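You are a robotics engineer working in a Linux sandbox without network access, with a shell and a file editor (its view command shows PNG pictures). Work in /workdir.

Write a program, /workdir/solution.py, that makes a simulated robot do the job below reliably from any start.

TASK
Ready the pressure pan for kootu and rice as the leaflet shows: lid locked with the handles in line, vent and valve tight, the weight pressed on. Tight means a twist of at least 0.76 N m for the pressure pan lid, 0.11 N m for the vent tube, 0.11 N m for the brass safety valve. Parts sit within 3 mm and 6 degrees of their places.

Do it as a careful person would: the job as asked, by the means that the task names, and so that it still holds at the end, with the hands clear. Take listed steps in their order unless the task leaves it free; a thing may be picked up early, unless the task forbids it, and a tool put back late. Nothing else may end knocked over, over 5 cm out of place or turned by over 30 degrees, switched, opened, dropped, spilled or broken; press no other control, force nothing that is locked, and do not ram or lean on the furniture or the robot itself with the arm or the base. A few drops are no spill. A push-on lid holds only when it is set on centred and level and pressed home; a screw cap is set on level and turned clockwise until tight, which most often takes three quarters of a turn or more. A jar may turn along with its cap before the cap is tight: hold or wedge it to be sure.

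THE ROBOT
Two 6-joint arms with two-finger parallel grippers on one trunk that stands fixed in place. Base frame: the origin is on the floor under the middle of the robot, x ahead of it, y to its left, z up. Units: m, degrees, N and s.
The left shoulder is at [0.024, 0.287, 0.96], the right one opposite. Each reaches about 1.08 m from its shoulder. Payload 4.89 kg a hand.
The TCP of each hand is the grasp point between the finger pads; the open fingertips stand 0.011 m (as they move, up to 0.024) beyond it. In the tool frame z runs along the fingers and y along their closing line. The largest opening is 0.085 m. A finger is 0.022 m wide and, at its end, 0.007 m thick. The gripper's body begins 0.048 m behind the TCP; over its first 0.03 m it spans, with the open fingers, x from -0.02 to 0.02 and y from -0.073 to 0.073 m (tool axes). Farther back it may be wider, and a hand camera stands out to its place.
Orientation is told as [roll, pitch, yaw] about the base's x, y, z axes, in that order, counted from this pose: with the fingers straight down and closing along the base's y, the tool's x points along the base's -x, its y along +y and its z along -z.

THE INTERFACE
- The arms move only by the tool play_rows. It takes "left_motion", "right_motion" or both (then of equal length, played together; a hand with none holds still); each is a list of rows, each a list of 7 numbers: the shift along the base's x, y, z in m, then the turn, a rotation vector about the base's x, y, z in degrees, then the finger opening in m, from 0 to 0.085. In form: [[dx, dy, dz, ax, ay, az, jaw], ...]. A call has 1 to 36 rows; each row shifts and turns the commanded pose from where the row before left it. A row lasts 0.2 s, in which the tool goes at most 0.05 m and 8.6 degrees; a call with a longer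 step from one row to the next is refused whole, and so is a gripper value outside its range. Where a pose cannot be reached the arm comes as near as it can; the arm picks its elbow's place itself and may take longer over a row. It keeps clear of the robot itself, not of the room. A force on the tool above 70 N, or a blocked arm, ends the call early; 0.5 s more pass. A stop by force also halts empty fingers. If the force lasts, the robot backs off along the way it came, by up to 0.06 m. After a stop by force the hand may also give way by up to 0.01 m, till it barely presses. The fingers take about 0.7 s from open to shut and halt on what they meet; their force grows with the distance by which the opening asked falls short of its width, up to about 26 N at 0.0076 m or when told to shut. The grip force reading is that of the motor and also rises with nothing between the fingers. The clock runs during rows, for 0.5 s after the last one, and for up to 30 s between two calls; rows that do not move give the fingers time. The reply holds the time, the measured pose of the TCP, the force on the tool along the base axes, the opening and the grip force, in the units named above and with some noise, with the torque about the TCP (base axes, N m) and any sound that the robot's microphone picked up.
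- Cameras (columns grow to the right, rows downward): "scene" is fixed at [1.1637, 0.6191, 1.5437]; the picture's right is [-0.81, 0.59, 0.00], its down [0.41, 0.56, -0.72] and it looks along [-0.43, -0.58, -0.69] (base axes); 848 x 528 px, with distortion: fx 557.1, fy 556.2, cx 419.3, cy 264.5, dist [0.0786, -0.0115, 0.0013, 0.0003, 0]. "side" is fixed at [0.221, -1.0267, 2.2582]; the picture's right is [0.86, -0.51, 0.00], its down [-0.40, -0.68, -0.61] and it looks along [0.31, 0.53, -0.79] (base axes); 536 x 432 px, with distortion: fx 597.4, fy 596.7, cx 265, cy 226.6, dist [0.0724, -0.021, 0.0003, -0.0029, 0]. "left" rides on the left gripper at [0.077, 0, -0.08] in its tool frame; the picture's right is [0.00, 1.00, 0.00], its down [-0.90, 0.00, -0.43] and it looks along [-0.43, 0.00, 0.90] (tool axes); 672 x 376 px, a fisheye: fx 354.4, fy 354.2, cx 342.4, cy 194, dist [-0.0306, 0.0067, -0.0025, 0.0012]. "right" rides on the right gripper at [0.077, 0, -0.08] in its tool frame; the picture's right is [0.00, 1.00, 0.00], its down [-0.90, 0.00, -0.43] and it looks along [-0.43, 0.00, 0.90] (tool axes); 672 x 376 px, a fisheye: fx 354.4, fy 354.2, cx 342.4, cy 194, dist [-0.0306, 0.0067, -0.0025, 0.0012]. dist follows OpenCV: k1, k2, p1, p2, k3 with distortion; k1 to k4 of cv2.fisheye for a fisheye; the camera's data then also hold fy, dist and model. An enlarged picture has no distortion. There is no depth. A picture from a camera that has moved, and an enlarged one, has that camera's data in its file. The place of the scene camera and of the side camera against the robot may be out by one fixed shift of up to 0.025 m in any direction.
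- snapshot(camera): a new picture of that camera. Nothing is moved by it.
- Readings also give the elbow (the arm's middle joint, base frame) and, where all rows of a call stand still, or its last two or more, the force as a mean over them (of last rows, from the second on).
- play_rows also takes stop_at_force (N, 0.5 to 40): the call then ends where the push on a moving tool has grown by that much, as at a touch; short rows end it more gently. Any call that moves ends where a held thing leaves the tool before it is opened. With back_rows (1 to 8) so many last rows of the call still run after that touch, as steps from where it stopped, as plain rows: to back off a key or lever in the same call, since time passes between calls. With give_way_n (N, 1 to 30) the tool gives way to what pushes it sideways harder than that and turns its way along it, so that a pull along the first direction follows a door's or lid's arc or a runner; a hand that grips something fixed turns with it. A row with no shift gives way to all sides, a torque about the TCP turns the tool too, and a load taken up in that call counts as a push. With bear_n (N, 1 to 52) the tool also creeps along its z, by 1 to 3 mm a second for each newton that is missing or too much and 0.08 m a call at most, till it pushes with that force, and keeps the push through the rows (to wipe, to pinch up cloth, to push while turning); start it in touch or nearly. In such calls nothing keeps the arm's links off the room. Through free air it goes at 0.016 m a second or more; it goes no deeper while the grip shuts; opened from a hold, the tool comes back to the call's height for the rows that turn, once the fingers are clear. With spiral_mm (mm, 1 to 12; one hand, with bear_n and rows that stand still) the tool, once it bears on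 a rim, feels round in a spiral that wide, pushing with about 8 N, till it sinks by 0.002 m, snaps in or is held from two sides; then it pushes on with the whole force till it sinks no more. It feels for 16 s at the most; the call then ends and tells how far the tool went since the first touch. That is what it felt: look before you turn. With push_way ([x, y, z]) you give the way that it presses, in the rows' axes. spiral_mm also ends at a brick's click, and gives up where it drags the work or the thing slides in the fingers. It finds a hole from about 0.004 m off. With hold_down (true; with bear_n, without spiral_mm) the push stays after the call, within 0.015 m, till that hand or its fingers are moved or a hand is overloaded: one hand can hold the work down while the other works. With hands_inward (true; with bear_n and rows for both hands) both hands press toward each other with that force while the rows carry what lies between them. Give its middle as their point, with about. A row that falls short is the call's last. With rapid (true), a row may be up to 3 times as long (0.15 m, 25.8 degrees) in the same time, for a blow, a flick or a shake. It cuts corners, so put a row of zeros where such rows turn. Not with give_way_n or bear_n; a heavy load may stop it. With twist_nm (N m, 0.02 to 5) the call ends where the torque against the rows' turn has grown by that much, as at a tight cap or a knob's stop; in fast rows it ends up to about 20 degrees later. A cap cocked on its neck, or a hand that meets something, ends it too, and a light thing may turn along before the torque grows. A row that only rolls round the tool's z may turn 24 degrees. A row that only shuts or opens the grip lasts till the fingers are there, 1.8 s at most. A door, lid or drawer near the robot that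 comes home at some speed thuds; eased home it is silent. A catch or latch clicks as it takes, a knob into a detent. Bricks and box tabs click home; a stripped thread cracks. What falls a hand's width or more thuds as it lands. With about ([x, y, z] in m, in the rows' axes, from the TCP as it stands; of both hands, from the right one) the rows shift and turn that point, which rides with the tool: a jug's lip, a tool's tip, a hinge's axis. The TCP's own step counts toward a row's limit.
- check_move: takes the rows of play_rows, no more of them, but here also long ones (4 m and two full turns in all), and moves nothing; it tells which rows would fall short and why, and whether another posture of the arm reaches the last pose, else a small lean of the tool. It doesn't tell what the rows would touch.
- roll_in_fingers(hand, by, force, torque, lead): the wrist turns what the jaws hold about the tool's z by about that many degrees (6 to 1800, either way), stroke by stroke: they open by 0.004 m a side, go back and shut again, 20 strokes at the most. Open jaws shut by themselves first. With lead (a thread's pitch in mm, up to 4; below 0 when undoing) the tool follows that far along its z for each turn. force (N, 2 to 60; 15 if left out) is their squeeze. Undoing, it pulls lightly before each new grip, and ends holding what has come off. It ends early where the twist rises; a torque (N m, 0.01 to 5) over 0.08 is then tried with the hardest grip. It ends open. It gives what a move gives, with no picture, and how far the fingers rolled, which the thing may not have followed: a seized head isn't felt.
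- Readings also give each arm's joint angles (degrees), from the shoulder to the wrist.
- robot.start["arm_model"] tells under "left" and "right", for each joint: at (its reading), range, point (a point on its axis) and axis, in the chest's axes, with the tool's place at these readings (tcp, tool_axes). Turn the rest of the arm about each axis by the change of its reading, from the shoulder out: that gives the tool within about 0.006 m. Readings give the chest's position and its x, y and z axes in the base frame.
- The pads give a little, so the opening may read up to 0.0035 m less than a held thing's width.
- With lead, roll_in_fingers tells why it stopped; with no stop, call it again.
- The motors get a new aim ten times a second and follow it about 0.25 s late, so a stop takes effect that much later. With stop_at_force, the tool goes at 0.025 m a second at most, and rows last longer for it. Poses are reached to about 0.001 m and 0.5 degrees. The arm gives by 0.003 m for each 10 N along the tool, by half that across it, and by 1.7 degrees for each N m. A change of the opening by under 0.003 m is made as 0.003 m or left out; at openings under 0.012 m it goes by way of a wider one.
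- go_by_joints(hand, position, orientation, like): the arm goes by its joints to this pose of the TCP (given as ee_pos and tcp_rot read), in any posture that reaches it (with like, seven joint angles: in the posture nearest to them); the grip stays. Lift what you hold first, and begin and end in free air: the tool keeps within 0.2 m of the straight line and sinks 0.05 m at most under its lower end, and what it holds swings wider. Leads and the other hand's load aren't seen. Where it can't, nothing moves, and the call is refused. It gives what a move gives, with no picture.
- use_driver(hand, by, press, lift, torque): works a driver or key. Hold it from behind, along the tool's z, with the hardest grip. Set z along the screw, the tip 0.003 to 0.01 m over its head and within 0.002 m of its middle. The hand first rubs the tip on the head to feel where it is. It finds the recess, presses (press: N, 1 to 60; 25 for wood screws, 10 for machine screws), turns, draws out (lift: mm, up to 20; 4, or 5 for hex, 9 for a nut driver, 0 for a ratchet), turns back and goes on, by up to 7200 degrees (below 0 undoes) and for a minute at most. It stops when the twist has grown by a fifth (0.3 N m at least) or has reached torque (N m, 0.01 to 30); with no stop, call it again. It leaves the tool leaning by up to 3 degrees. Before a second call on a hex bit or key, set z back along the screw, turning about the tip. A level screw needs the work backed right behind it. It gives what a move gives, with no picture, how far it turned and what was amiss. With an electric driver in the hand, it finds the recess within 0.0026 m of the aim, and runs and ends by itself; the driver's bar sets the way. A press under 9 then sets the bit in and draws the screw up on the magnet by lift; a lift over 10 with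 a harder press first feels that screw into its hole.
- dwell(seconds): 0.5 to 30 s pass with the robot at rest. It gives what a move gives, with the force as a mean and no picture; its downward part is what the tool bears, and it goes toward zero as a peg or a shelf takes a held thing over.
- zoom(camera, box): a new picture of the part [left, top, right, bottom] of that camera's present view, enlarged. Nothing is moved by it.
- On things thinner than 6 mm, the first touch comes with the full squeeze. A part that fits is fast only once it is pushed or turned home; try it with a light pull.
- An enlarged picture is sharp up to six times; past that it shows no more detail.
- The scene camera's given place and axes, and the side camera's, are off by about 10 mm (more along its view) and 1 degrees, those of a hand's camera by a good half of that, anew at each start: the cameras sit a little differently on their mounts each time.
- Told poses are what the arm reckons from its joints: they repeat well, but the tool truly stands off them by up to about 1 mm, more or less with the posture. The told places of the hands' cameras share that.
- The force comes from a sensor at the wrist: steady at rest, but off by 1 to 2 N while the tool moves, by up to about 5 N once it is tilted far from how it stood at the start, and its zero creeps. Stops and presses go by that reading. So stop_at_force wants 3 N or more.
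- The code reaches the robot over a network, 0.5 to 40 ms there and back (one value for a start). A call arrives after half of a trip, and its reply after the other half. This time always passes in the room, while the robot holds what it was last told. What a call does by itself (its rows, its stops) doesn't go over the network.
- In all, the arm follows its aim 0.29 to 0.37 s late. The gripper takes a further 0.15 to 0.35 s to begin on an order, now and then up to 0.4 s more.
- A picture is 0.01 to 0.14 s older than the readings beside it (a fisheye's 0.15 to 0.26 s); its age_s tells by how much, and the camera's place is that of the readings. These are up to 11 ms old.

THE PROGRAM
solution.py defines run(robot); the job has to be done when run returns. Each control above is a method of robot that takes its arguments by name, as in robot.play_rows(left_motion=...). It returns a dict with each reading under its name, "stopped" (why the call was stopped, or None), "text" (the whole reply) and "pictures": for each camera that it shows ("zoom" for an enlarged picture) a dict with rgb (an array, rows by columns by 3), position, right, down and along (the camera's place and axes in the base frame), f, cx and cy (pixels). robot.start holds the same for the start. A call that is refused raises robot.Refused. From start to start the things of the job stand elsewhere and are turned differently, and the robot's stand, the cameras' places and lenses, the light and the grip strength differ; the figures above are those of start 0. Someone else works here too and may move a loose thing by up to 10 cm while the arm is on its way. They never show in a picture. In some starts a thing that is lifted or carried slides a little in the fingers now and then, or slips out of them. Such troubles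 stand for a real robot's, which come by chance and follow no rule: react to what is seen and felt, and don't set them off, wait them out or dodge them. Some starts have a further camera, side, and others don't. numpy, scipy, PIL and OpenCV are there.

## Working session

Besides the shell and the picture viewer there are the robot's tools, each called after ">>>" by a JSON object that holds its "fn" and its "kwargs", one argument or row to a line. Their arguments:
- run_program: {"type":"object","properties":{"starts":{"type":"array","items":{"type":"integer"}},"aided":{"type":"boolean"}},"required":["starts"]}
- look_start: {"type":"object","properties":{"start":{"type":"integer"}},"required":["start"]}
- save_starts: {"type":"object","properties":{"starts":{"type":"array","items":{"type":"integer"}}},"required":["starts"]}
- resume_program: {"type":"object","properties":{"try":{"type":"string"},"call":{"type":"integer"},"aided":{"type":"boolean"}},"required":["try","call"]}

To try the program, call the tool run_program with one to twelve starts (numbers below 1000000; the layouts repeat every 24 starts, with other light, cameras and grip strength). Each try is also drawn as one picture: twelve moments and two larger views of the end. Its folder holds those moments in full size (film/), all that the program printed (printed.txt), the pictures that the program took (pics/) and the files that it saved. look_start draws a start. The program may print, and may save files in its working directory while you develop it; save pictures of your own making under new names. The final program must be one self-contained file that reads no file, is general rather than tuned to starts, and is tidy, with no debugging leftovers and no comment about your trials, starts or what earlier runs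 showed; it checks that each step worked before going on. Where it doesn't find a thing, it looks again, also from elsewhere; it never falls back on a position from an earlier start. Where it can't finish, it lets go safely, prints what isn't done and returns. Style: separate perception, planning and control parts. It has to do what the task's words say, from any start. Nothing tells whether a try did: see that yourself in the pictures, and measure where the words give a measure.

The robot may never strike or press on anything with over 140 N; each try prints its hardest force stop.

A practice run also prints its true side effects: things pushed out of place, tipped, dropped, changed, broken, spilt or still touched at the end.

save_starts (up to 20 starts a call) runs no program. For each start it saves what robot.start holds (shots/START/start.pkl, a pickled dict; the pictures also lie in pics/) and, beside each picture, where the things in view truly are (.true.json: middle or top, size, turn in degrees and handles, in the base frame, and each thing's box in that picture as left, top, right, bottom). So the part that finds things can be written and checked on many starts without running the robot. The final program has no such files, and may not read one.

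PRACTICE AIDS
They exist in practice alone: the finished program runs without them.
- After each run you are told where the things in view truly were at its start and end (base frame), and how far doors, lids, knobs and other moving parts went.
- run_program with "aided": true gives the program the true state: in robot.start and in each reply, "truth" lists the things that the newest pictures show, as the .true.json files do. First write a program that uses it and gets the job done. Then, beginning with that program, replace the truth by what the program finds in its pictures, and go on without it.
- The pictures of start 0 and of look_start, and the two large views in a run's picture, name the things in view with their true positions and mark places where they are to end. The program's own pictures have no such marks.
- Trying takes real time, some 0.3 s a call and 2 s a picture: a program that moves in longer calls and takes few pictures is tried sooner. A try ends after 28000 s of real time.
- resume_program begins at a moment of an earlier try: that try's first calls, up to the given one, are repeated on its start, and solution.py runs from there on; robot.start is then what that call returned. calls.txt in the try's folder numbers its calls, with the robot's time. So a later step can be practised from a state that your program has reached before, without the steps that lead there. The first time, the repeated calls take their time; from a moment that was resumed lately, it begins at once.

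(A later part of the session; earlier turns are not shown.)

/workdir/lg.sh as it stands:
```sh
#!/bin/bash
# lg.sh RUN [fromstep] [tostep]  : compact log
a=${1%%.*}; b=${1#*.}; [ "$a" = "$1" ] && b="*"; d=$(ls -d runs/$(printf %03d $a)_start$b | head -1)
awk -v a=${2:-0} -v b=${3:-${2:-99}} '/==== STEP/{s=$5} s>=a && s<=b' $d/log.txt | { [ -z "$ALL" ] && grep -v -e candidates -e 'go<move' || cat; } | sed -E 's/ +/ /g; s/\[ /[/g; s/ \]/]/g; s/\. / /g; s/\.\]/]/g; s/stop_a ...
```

```bash
cd /workdir && ./lg.sh 27.137 | cut -c1-260 | head -150
```

```text
[91 197s] ==== STEP 4 the cabbage pan on the rice pan
[93 202s] #0 resting_pose PAN 003_zoom [810.8 46.3 739.8] y-178.7 t0.0 e0.84 c0.86 dg [-0.4 0.4 -0.2] err [-0.7 -0.1 -0.2] -0.7 0.5s
[93 202s] #1 refine PAN 003_zoom [810.8 46.3 739.8] y-178.7 t0.1 e0.84 c0.86 dg [-0.1 0.1 -0] err [-0.8 -0 -0.2] -0.7 0.0s
[97 208s] #2 resting_pose PAN 005_zoom [811 46.2 740.1] y-178.7 t0.0 e0.84 c0.86 dg [0.2 -0 0.1] err [-0.5 -0.1 0.1] -0.7 0.4s
[97 208s] #3 refine PAN 005_zoom [811 46.2 740.1] y-178.7 t0.0 e0.84 c0.86 dg [-0 0 0] err [-0.5 -0.1 0.1] -0.7 0.0s
[99 214s] #4 locate CABBAGE 006_zoom [811.3 43.6 791.9] y1.3 t0.0 e0.97 c0.70 dg [-0.6 -2.6 0.9] err [0.3 0.6 -1.1] -0.0 0.2s
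[99 214s] #5 locate PAN 006_zoom [811.4 46 740] y-178.7 t0.0 e0.68 c0.86 dg [0.3 -0.2 0] err [-0.2 -0.4 0] -0.7 0.2s
[99 214s] LEAN CABBAGE [809.1 42 792.5] [-3.3 4.3 0]
[99 214s] #6 refine PAN 006_zoom [811.5 46.1 739.8] y-178.7 t0.2 e0.78 c0.86 dg [0.1 0.1 -0.2] err [-0.1 -0.3 -0.2] -0.7 0.0s
[101 223s] R lower_to<grasp {sf: 4.0} [814.7 -15.6 850.3] [-2.6 4.3 1.3] w12.6 F [-0.4 0 0.1] 
[102 225s] R shut<grasp [814.8 -15.9 851.1] [-2.7 4.2 1.1] w3.3 F [0.1 -0.6 0.2] => TRIVET[812 47 745] y2 t0 RICE[813 49 752] y-86 t0 CABBAGE[810 46 793] y-82 t6
[103 226s] R go<shift_in_pan [813 -17.2 860.8] [-2.8 0 1.2] w3.3 F [0.5 0.6 -3.5] => CABBAGE[811 44 801] y-82 t5
[104 229s] R lower_to<shift_in_pan {sf: 3} [814 -17.4 851.6] [-2.3 -0.1 1.1] w3.3 F [0.1 0.8 -2] {stopped: touch} => CABBAGE[811 45 794] y-82 t4
[105 231s] R open<leave [813.6 -16.5 851.6] [-2.2 0 1.2] w12.6 F [0 2.1 -0.7] => CABBAGE[811 45 793] y-82 t6
[106 233s] R go<back_out_of_pan [814 -17 890.1] [-2.3 0 1.1] w12.9 F [-0.4 0.5 0.1] => TRIVET[812 46 745] y2 t0
[107 234s] R go<back_out_of_pan [813.4 -17.1 899.5] [-0.5 -0.1 1.1] w12.9 F [0.3 0.3 -0.2] 
[109 237s] #7 resting_pose PAN 007_zoom [811 46 739.9] y-178.7 t0.0 e0.82 c0.86 dg [-0.1 -0.2 -0.1] err [-0.6 -0.3 -0.1] -0.7 0.4s
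[109 237s] #8 refine PAN 007_zoom [811 46.1 740] y-178.7 t0.1 e0.82 c0.86 dg [-0.1 0 0] err [-0.6 -0.3 -0] -0.7 0.0s
[111 242s] #9 locate CABBAGE 008_zoom [811.4 45.6 792] y1.3 t0.0 e0.98 c0.70 dg [-0.5 -0.5 1] err [0.4 0.6 -1] -0.0 0.3s
[111 242s] #10 locate PAN 008_zoom [811.4 46 740.2] y-178.7 t0.0 e0.66 c0.86 dg [0.3 0.1 0.2] err [-0.2 -0.3 0.2] -0.7 0.2s
[111 242s] LEAN CABBAGE [810 43.5 792.5] [-4.3 2.7 0]
[111 242s] #11 refine PAN 008_zoom [811.3 46 739.8] y-178.7 t0.1 e0.79 c0.86 dg [-0.1 0 -0.3] err [-0.3 -0.3 -0.2] -0.7 0.0s
[113 251s] R lower_to<grasp {sf: 4.0} [813.9 -16.1 852.6] [-2.4 2.6 1.4] w11.8 F [-0.1 0.7 -0.1] 
[114 253s] R shut<grasp [814 -16.3 852.3] [-2.7 2.5 1.3] w3.3 F [0.5 -0.2 0] => TRIVET[811 47 745] y2 t0 RICE[812 49 752] y-85 t0 CABBAGE[810 45 793] y-81 t5
[115 254s] R go<shift_in_pan [813.3 -17.2 861.8] [-2.6 -0.1 1.4] w3.3 F [0.3 0.3 -3.4] => CABBAGE[810 44 803] y-81 t5
[116 257s] R lower_to<shift_in_pan {sf: 3} [813.3 -17.8 852.1] [-2.5 -0.1 1.4] w3.3 F [0.3 0.5 -1.9] {stopped: touch} => CABBAGE[810 44 794] y-81 t4
[117 259s] R open<leave [813.3 -16.9 852.3] [-2.4 -0.1 1.5] w12.6 F [0.1 2.1 -0.8] => CABBAGE[810 45 793] y-81 t8
[118 261s] R go<back_out_of_pan [813.4 -17.1 889.6] [-2.5 -0.1 1.4] w12.9 F [0.6 0.5 -0.6] 
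[119 262s] R go<back_out_of_pan [813.3 -17.2 900.6] [-0.1 -0.2 1.4] w12.9 F [0 0.6 -0.5] 
[121 265s] #12 resting_pose PAN 009_zoom [811.1 46 740] y-178.7 t0.0 e0.83 c0.86 dg [0.1 0 0] err [-0.4 -0.3 0] -0.7 0.4s
[121 265s] #13 refine PAN 009_zoom [811.1 46 740.1] y-178.7 t0.1 e0.83 c0.86 dg [-0.1 0 0] err [-0.5 -0.3 0.1] -0.7 0.0s
[123 270s] #14 locate CABBAGE 010_zoom [810.3 46.3 791.4] y1.3 t0.0 e0.93 c0.81 dg [-1.7 0.3 0.4] err [0.3 1.3 -1.6] 0.0 0.2s
[123 270s] #15 locate PAN 010_zoom [811.3 46.2 740] y-178.8 t0.0 e0.68 c0.86 dg [0.1 0.3 -0] err [-0.2 -0.1 -0] -0.8 0.1s
[123 270s] LEAN CABBAGE [808.9 43.5 792.8] [-5.7 3.1 0]
[123 270s] #16 refine PAN 010_zoom [811.4 46.2 739.9] y-178.7 t0.1 e0.77 c0.86 dg [-0 0.1 -0.1] err [-0.2 -0.1 -0.1] -0.7 0.0s
[125 279s] R lower_to<grasp {sf: 4.0} [813.8 -16 854.4] [-2.4 3.4 1.5] w12.9 F [0.2 0.6 -0.1] 
[126 282s] R shut<grasp [813.8 -16.2 854.5] [-2.7 3.3 1.4] w3.0 F [0.1 0.5 -0.1] => RICE[810 49 752] y-84 t0 CABBAGE[808 45 795] y-80 t6
[127 284s] R go<shift_in_pan [813.8 -17.4 864.9] [-2.6 0.3 1.4] w3.0 F [0.7 0.2 -3] => CABBAGE[811 44 806] y-80 t5
[128 287s] R lower_to<shift_in_pan {sf: 3} [813.4 -17.5 851.8] [-2.6 0.3 1.4] w3.0 F [0.2 0.5 -2.5] {stopped: touch} => CABBAGE[810 44 794] y-80 t4
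[129 289s] R open<leave [813.3 -16.9 852.5] [-2.5 0.3 1.4] w12.6 F [-0.3 1.9 -0.5] => PAN[811.6 45.3 740] y-178 t0 TRIVET[811 46 745] y2 t0 CABBAGE[810 44 793] y-80 t6
[130 291s] R go<back_out_of_pan [813.9 -16.9 889.8] [-2.6 0.3 1.4] w12.9 F [-0.1 0.4 -0.5] 
[131 292s] R go<back_out_of_pan [813.5 -17.1 900] [0.3 -0.4 1.4] w12.9 F [0.4 0.4 -0.2] 
[133 295s] #17 resting_pose PAN 011_zoom [811.3 45.4 740] y-178.8 t0.0 e0.85 c0.86 dg [0.1 -0.5 -0] err [-0.3 0.1 -0] -0.8 0.3s
[133 295s] #18 refine PAN 011_zoom [811.2 45.4 740] y-178.8 t0.1 e0.84 c0.86 dg [-0.1 0 0] err [-0.3 0.1 -0] -0.8 0.0s
[135 300s] #19 locate CABBAGE 012_zoom [810.2 45.1 791.7] y1.2 t0.0 e0.99 c0.85 dg [-1.9 -0.3 0.7] err [0.2 1.1 -1.3] -0.0 0.2s
[135 300s] #20 locate PAN 012_zoom [811.4 45.6 740] y-178.8 t0.0 e0.66 c0.86 dg [0.1 0.3 -0] err [-0.2 0.3 -0] -0.8 0.2s
[135 300s] LEAN CABBAGE [809.9 42.3 792.7] [-5.6 0.8 0]
[135 300s] #21 refine PAN 012_zoom [811.4 45.6 739.9] y-178.8 t0.1 e0.78 c0.86 dg [-0 0 -0.1] err [-0.2 0.3 -0.1] -0.8 0.0s
[137 309s] R lower_to<grasp {sf: 4.0} [811.7 -16.5 853.6] [-2.4 0.9 0.9] w12.9 F [-0.3 0.2 -0.2] 
[138 312s] R shut<grasp [811.7 -16.7 853.6] [-2.7 0.9 0.9] w2.2 F [0.2 0.3 -0.3] => TRIVET[811 47 745] y2 t0 CABBAGE[808 45 795] y-79 t5
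[139 314s] R go<shift_in_pan [813.1 -18.4 864.6] [-2.5 0 0.9] w2.2 F [0.3 0.2 -3.2] => CABBAGE[810 43 805] y-79 t5
[140 317s] R lower_to<shift_in_pan {sf: 3} [813.4 -17.8 852.2] [-2.3 -0.1 0.9] w2.2 F [0.3 0.1 -2] {stopped: touch} => CABBAGE[810 44 794] y-79 t4
[141 318s] R open<leave [813.1 -17.1 852.5] [-2.3 0 1] w12.6 F [0.3 1.4 -0.1] => CABBAGE[809 44 793] y-79 t6
[142 322s] R go<back_out_of_pan [813.3 -17.6 889.2] [-2.3 0 0.9] w12.9 F [0.2 0.2 -0.2] 
[143 323s] R go<back_out_of_pan [813.2 -17.5 900] [-0.1 0 0.9] w12.9 F [0.2 0.3 -0.8] 
[145 325s] #22 resting_pose PAN 013_zoom [811 45.3 740] y-178.8 t0.0 e0.83 c0.86 dg [-0.3 -0.1 -0] err [-0.5 -0 -0] -0.8 0.3s
[145 325s] #23 refine PAN 013_zoom [810.9 45.3 740] y-178.8 t0.1 e0.83 c0.86 dg [-0.1 0 0] err [-0.6 -0 0] -0.8 0.0s
[147 331s] #24 locate CABBAGE 014_zoom [809.9 45 791.7] y1.2 t0.0 e1.00 c0.87 dg [-2 -0.3 0.7] err [0.9 1 -1.3] 0.0 0.3s
[147 331s] #25 locate PAN 014_zoom [811.7 45.6 740] y-178.8 t0.0 e0.67 c0.86 dg [0.6 0.3 0] err [0.2 0.2 0] -0.8 0.2s
[147 331s] LEAN CABBAGE [809.8 42.9 792.1] [-4.4 0.1 0]
[147 331s] #26 refine PAN 014_zoom [811.6 45.4 739.6] y-178.9 t0.2 e0.72 c0.86 dg [-0.1 -0.1 -0.4] err [0 0.1 -0.4] -0.9 0.0s
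[147 331s] !!! Trouble: the cabbage pan does not sit in its place.
[148 333s] R go<rise [794.2 -0.8 1041.7] [0.1 18.2 -109.9] w85.1 F [0.9 0.2 -0.4] 
[150 338s] #27 resting_pose PAN 015_zoom [811.3 45.5 739.9] y-178.9 t0.0 e0.83 c0.86 dg [0.2 0.2 -0.1] err [-0.3 0.2 -0.1] -0.9 0.3s
[150 338s] #28 refine PAN 015_zoom [811.2 45.6 739.9] y-178.9 t0.1 e0.83 c0.86 dg [-0.1 0 0] err [-0.4 0.2 -0.1] -0.9 0.0s
[154 344s] #29 resting_pose PAN 017_zoom [811 45.7 739.8] y-178.8 t0.0 e0.82 c0.86 dg [-0.2 0.2 -0.2] err [-0.5 0.4 -0.2] -0.8 0.3s
[154 344s] #30 refine PAN 017_zoom [811 45.8 739.8] y-178.8 t0.1 e0.83 c0.86 dg [-0 0 -0] err [-0.5 0.4 -0.2] -0.8 0.0s
[156 350s] #31 locate CABBAGE 018_zoom [809.7 45.1 791.9] y1.2 t0.0 e1.00 c0.87 dg [-2.2 -0.7 0.9] err [0.7 1.1 -1.1] -0.0 0.3s
[156 350s] #32 locate PAN 018_zoom [811.5 45.6 740.1] y-178.9 t0.0 e0.68 c0.86 dg [0.5 -0.1 0.1] err [-0.1 0.3 0.1] -0.9 0.2s
[156 350s] LEAN CABBAGE [809.4 42.3 792.6] [-5.8 0.5 0]
[156 350s] #33 refine PAN 018_zoom [811.3 45.7 739.6] y-178.9 t0.1 e0.75 c0.86 dg [-0.2 0.2 -0.5] err [-0.2 0.4 -0.4] -0.9 0.0s
[158 359s] R lower_to<grasp {sf: 4.0} [811.4 -16.2 854] [-2.3 0.7 1.1] w12.9 F [0.3 0.4 0.5] 
[159 361s] R shut<grasp [811.2 -16.5 854.2] [-2.6 0.7 1] w1.9 F [0.5 0.2 0.3] => TRIVET[810 47 745] y3 t0 RICE[809 50 752] y-83 t0 CABBAGE[808 45 796] y-78 t4
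[160 364s] R go<shift_in_pan [813.1 -18.1 863.9] [-2.3 0.2 1] w1.9 F [0.3 0.5 -2.9] => CABBAGE[810 44 806] y-78 t4
[161 367s] R lower_to<shift_in_pan {sf: 3} [813.7 -17.6 852] [-2.1 0.1 1.1] w1.5 F [0.7 0.7 -2.1] {stopped: touch} => CABBAGE[811 45 795] y-78 t3
[162 368s] R open<leave [813.6 -17 852.6] [-2.1 0 1.1] w12.6 F [0.6 1.9 -0.3] => CABBAGE[811 45 793] y-78 t5
[163 371s] R go<back_out_of_pan [813.6 -17.4 889.5] [-2.2 0.1 1.1] w12.9 F [-0 0.4 -0.5] 
[164 372s] R go<back_out_of_pan [813.2 -17.1 900.4] [-0.4 0 1] w12.9 F [0.2 0.5 -0.5] 
[166 375s] #34 resting_pose PAN 019_zoom [811.3 45.4 740.1] y-178.9 t0.0 e0.84 c0.86 dg [0.3 -0.3 0.1] err [-0.3 0.1 0.1] -0.9 0.4s
[166 375s] #35 refine PAN 019_zoom [811.2 45.4 740.2] y-178.9 t0.1 e0.83 c0.86 dg [-0.1 0 0.1] err [-0.4 0.1 0.2] -0.9 0.0s
[168 380s] #36 locate CABBAGE 020_zoom [810.6 45.9 792] y1.1 t0.0 e1.00 c0.83 dg [-1.6 0.5 1] err [-0.4 0.9 -1] -0.0 0.2s
[168 380s] #37 locate PAN 020_zoom [811.4 45.5 740] y-178.8 t0.0 e0.67 c0.86 dg [-0 0.1 -0] err [-0.2 0.1 -0] -0.8 0.2s
[168 380s] LEAN CABBAGE [811.4 43.5 792.9] [-4.8 -1.4 0]
[168 380s] #38 refine PAN 020_zoom [811.4 45.5 740] y-178.8 t0.0 e0.75 c0.86 dg [-0 0.1 0] err [-0.1 0.1 0] -0.8 0.0s
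[170 389s] R lower_to<grasp {sf: 4.0} [811.3 -16.8 852.8] [-2.7 -1.2 1.1] w12.9 F [0 0.3 0.1] 
[171 390s] R shut<grasp [811.2 -16.8 852.3] [-2.9 -1.2 1.1] w1.9 F [0.1 0.4 0.4] => RICE[809 49 752] y-83 t0 CABBAGE[811 45 794] y-78 t4
[172 392s] R go<shift_in_pan [813 -19 861.9] [-2.7 0.1 1] w1.9 F [-0.1 0.5 -3.5] => CABBAGE[812 43 803] y-78 t4
[173 394s] R lower_to<shift_in_pan {sf: 3} [814 -17.4 854.4] [-2.5 0 1] w1.5 F [-0.1 0.4 -1.8] {stopped: touch} => CABBAGE[813 45 796] y-78 t4
[174 396s] R open<leave [814 -16.9 854.8] [-2.5 0 1.1] w12.6 F [-0.4 1.1 -0.1] => CABBAGE[812 45 793] y-78 t6
[175 398s] R go<back_out_of_pan [813.3 -17.8 889.8] [-2.6 0 1.1] w12.9 F [0.4 0.3 -0.2] 
[176 400s] R go<back_out_of_pan [814.5 -16.1 900] [0.1 0 1] w12.9 F [0.5 0.6 -0.3] 
[178 402s] #39 resting_pose PAN 021_zoom [811.2 45.4 739.8] y-178.9 t0.0 e0.82 c0.86 dg [-0.2 0 -0.2] err [-0.4 0.1 -0.2] -0.9 0.4s
[178 402s] #40 refine PAN 021_zoom [811.1 45.4 739.7] y-178.9 t0.1 e0.82 c0.86 dg [-0 0 -0] err [-0.4 0.1 -0.3] -0.9 0.0s
[180 407s] #41 locate CABBAGE 022_zoom [811.7 45.6 791.9] y1.1 t0.0 e0.98 c0.82 dg [-0.3 0.2 0.9] err [-0.3 0.6 -1.1] 0.0 0.2s
[180 407s] #42 locate PAN 022_zoom [811.4 45.6 740] y-178.8 t0.0 e0.67 c0.86 dg [0.3 0.2 0] err [-0.1 0.3 0] -0.8 0.2s
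[180 407s] LEAN CABBAGE [813.1 43.3 792.6] [-4.5 -2.9 0]
[180 407s] #43 refine PAN 022_zoom [811.3 45.5 739.7] y-178.8 t0.0 e0.80 c0.86 dg [-0.2 -0.1 -0.3] err [-0.3 0.2 -0.3] -0.8 0.0s
[182 416s] R lower_to<grasp {sf: 4.0} [811.2 -16.4 853.3] [-2.5 -2.7 1.2] w12.9 F [0.5 0.4 -0.2] 
[183 418s] R shut<grasp [811.2 -16.8 853] [-2.8 -2.6 1.2] w1.9 F [0.7 0.6 -0] => CABBAGE[812 45 794] y-78 t5
[184 420s] R go<shift_in_pan [813.1 -17.9 862.8] [-2.8 0 1.2] w1.9 F [-0.6 0.3 -2.9] => CABBAGE[812 43 803] y-77 t5
[185 422s] R lower_to<shift_in_pan {sf: 3} [813.8 -18.2 854.2] [-2.5 0.1 1.2] w1.5 F [0.3 0.4 -1.6] {stopped: touch} => CABBAGE[813 44 796] y-78 t3
[186 424s] R open<leave [813.4 -17.6 854.4] [-2.4 0.1 1.2] w12.6 F [-0.1 2 -0.3] => PAN[811.6 44.2 740] y-179 t0 RICE[809 48 752] y-83 t0 CABBAGE[812 44 793] y-77 t7
[187 426s] R go<back_out_of_pan [813.1 -17.8 889.6] [-2.5 0.1 1.2] w12.9 F [0 0.5 -0.2] 
[188 427s] R go<back_out_of_pan [813.4 -18.1 900.3] [0.1 -0.1 1.2] w12.9 F [0.5 0.8 -0.5] 
[190 430s] #44 resting_pose PAN 023_zoom [811 44.9 739.9] y-179.0 t0.0 e0.82 c0.86 dg [-0.2 -0.5 -0.1] err [-0.6 0.8 -0.1] -0.0 0.4s
[190 430s] #45 refine PAN 023_zoom [810.9 44.9 739.9] y-179.0 t0.1 e0.82 c0.86 dg [-0.1 0 0] err [-0.7 0.8 -0.1] -0.0 0.0s
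[192 435s] #46 locate CABBAGE 024_zoom [811.8 44.6 791.5] y1.0 t0.0 e0.96 c0.81 dg [-0 -0.4 0.5] err [-0.2 0.6 -1.5] -0.0 0.3s
[192 435s] #47 locate PAN 024_zoom [811.5 45 739.6] y-179.1 t0.1 e0.68 c0.86 dg [0.5 0.1 -0.4] err [-0.1 0.8 -0.4] -0.1 0.2s
[192 435s] LEAN CABBAGE [813.4 41.8 792.4] [-5.6 -3.4 0]
[192 435s] #48 refine PAN 024_zoom [811.5 45 739.5] y-179.0 t0.2 e0.79 c0.86 dg [-0 0.1 -0.1] err [-0 0.8 -0.5] -0.0 0.0s
[194 444s] R lower_to<grasp {sf: 4.0} [810.6 -17.3 854.5] [-2.6 -3.3 1] w12.6 F [0.1 0.6 0.3] 
[195 447s] R shut<grasp [810.6 -17.5 854.5] [-2.9 -3.3 1] w1.9 F [0.2 0.4 0.4] => CABBAGE[813 44 795] y-78 t6
[196 450s] R go<shift_in_pan [812.9 -18.7 865.8] [-2.8 0 1] w1.9 F [-0.3 0.7 -3.1] => CABBAGE[813 43 806] y-78 t5
[197 452s] R lower_to<shift_in_pan {sf: 3} [813.4 -17.6 855.2] [-2.7 -0.1 1] w1.5 F [0.4 0.9 -1.5] {stopped: touch} => CABBAGE[813 44 796] y-78 t4
[198 454s] R open<leave [813.4 -17.4 855.4] [-2.7 -0.1 1] w12.9 F [-0.2 1.4 -0] => CABBAGE[812 44 793] y-78 t6
[199 456s] R go<back_out_of_pan [812.7 -17.9 889.7] [-2.7 -0.1 1] w12.9 F [0 0.1 -0.6] 
[200 457s] R go<back_out_of_pan [813.5 -17.8 900.3] [0.3 0 1] w12.9 F [-0.2 0.4 -0.5] 
[202 460s] #49 resting_pose PAN 025_zoom [811.3 44.6 739.8] y-179.1 t0.0 e0.85 c0.86 dg [0.3 -0.3 -0.2] err [-0.3 0.4 -0.2] -0.1 0.4s
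[202 460s] #50 refine PAN 025_zoom [811.3 44.6 739.8] y-179.1 t0.1 e0.84 c0.86 dg [-0 0 -0] err [-0.3 0.4 -0.2] -0.1 0.0s
[204 465s] #51 locate CABBAGE 026_zoom [811.7 44.6 791.9] y0.9 t0.0 e0.98 c0.84 dg [-0.4 -0 0.9] err [-0.3 0.6 -1.1] -0.0 0.3s
[204 465s] #52 locate PAN 026_zoom [811.5 44.6 740] y-179.1 t0.0 e0.68 c0.86 dg [0.2 0 -0] err [-0.1 0.4 -0] -0.1 0.2s
[204 465s] LEAN CABBAGE [813.1 42 792.7] [-5.3 -2.7 0]
[204 465s] #53 refine PAN 026_zoom [811.5 44.6 739.8] y-179.1 t0.0 e0.76 c0.86 dg [-0.1 0.1 -0.2] err [-0.1 0.4 -0.2] -0.1 0.0s
[204 465s] !!! Trouble: the cabbage pan does not sit in its place.
[205 468s] R go<rise [794.6 -0.8 1042.2] [0.2 18.2 -109.8] w85.1 F [0.8 0.6 -0.5] 
[207 473s] #54 resting_pose PAN 027_zoom [811.4 44.6 740] y-179.1 t0.0 e0.84 c0.86 dg [0.1 0 -0] err [-0.2 0.5 -0] -0.1 0.3s
[207 473s] #55 refine PAN 027_zoom [811.3 44.6 740] y-179.1 t0.0 e0.84 c0.86 dg [-0 -0 0] err [-0.3 0.4 -0] -0.1 0.0s
[211 479s] #56 resting_pose PAN 029_zoom [811.1 44.7 740.1] y-179.1 t0.0 e0.85 c0.86 dg [-0.3 0.1 0.1] err [-0.5 0.5 0.1] -0.1 0.4s
[211 479s] #57 refine PAN 029_zoom [811 44.7 740.2] y-179.1 t0.0 e0.84 c0.86 dg [-0.1 -0 0.1] err [-0.6 0.5 0.2] -0.1 0.0s
[213 484s] #58 locate CABBAGE 030_zoom [811.7 44.5 791.8] y0.9 t0.0 e0.99 c0.82 dg [-0.3 -0.2 0.8] err [-0.3 0.5 -1.2] -0.0 0.3s
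[213 484s] #59 locate PAN 030_zoom [811.5 44.5 740] y-179.1 t0.0 e0.66 c0.86 dg [0.3 -0.2 -0] err [-0.1 0.3 -0] -0.1 0.2s
[213 484s] LEAN CABBAGE [813.1 42 792.7] [-5.1 -2.9 0]
[213 484s] #60 refine PAN 030_zoom [811.6 44.5 739.8] y-179.1 t0.2 e0.77 c0.86 dg [0.1 0.1 -0.1] err [0 0.4 -0.2] -0.1 0.0s
[215 493s] R lower_to<grasp {sf: 4.0} [811.1 -17.8 853.6] [-2.4 -3 0.7] w11.8 F [-0.1 0.8 0.4] 
[216 495s] R shut<grasp [810.9 -18 853.2] [-2.7 -2.9 0.7] w1.9 F [0.2 0.7 0.4] => CABBAGE[812 44 794] y-78 t5
[217 496s] R go<shift_in_pan [812.5 -18.4 864.2] [-2.5 -0.2 0.8] w1.9 F [-0.4 0.8 -3.5] => CABBAGE[812 43 805] y-78 t4
[218 499s] R lower_to<shift_in_pan {sf: 3} [813.1 -19.1 854.9] [-2.3 -0.3 0.8] w1.9 F [-0.1 1 -2.3] {stopped: touch} => CABBAGE[813 43 796] y-78 t4
[219 500s] R open<leave [813.2 -18.3 855.2] [-2.2 -0.3 0.9] w12.6 F [0.1 2.5 -0.7] => CABBAGE[812 43 793] y-78 t7
[220 502s] R go<back_out_of_pan [813.2 -18.3 889.4] [-2.3 -0.3 0.8] w12.9 F [0 0.6 0.2] => TRIVET[810 47 745] y2 t0
[221 504s] R go<back_out_of_pan [813.3 -19 900] [0 0.2 0.8] w12.9 F [-0 0.7 -0.4] 
[223 506s] #61 resting_pose PAN 031_zoom [811.2 44.7 739.9] y-179.1 t0.0 e0.82 c0.86 dg [0.1 0 -0.1] err [-0.4 0.6 -0.1] -0.1 0.3s
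[223 506s] #62 refine PAN 031_zoom [811.2 44.7 739.9] y-179.1 t0.1 e0.83 c0.86 dg [-0.1 0 -0] err [-0.4 0.6 -0.1] -0.1 0.0s
[225 512s] #63 locate CABBAGE 032_zoom [812 44.1 791.5] y0.9 t0.0 e0.95 c0.83 dg [-0.1 -0.7 0.5] err [-0 1.1 -1.5] -0.0 0.2s
[225 512s] #64 locate PAN 032_zoom [811.4 44.6 739.8] y-179.1 t0.0 e0.67 c0.86 dg [0.1 -0.1 -0.2] err [-0.2 0.4 -0.2] -0.1 0.2s
[225 512s] LEAN CABBAGE [813.6 41.1 792.8] [-6 -3.3 0]
[225 512s] #65 refine PAN 032_zoom [811.4 44.6 739.8] y-179.1 t0.0 e0.75 c0.86 dg [-0 0.1 -0.1] err [-0.2 0.5 -0.2] -0.1 0.0s
[227 521s] R lower_to<grasp {sf: 4.0} [811.1 -18.1 854.8] [-2.5 -3.3 0.7] w11.8 F [-0.1 0.2 0] 
[228 523s] R shut<grasp [811.2 -18.2 854.9] [-2.8 -3.3 0.7] w1.9 F [0.1 0.3 0.1] => CABBAGE[813 43 795] y-78 t6
[229 526s] R go<shift_in_pan [813.1 -18.7 866.4] [-2.8 0 0.8] w1.9 F [0.2 0.6 -3] => CABBAGE[812 43 806] y-78 t5
[230 529s] R lower_to<shift_in_pan {sf: 3} [813.4 -18.6 854.2] [-2.6 -0.1 0.7] w1.5 F [0.4 0.3 -1.9] {stopped: touch} => TRIVET[810 47 745] y3 t0 CABBAGE[813 43 796] y-78 t3
```

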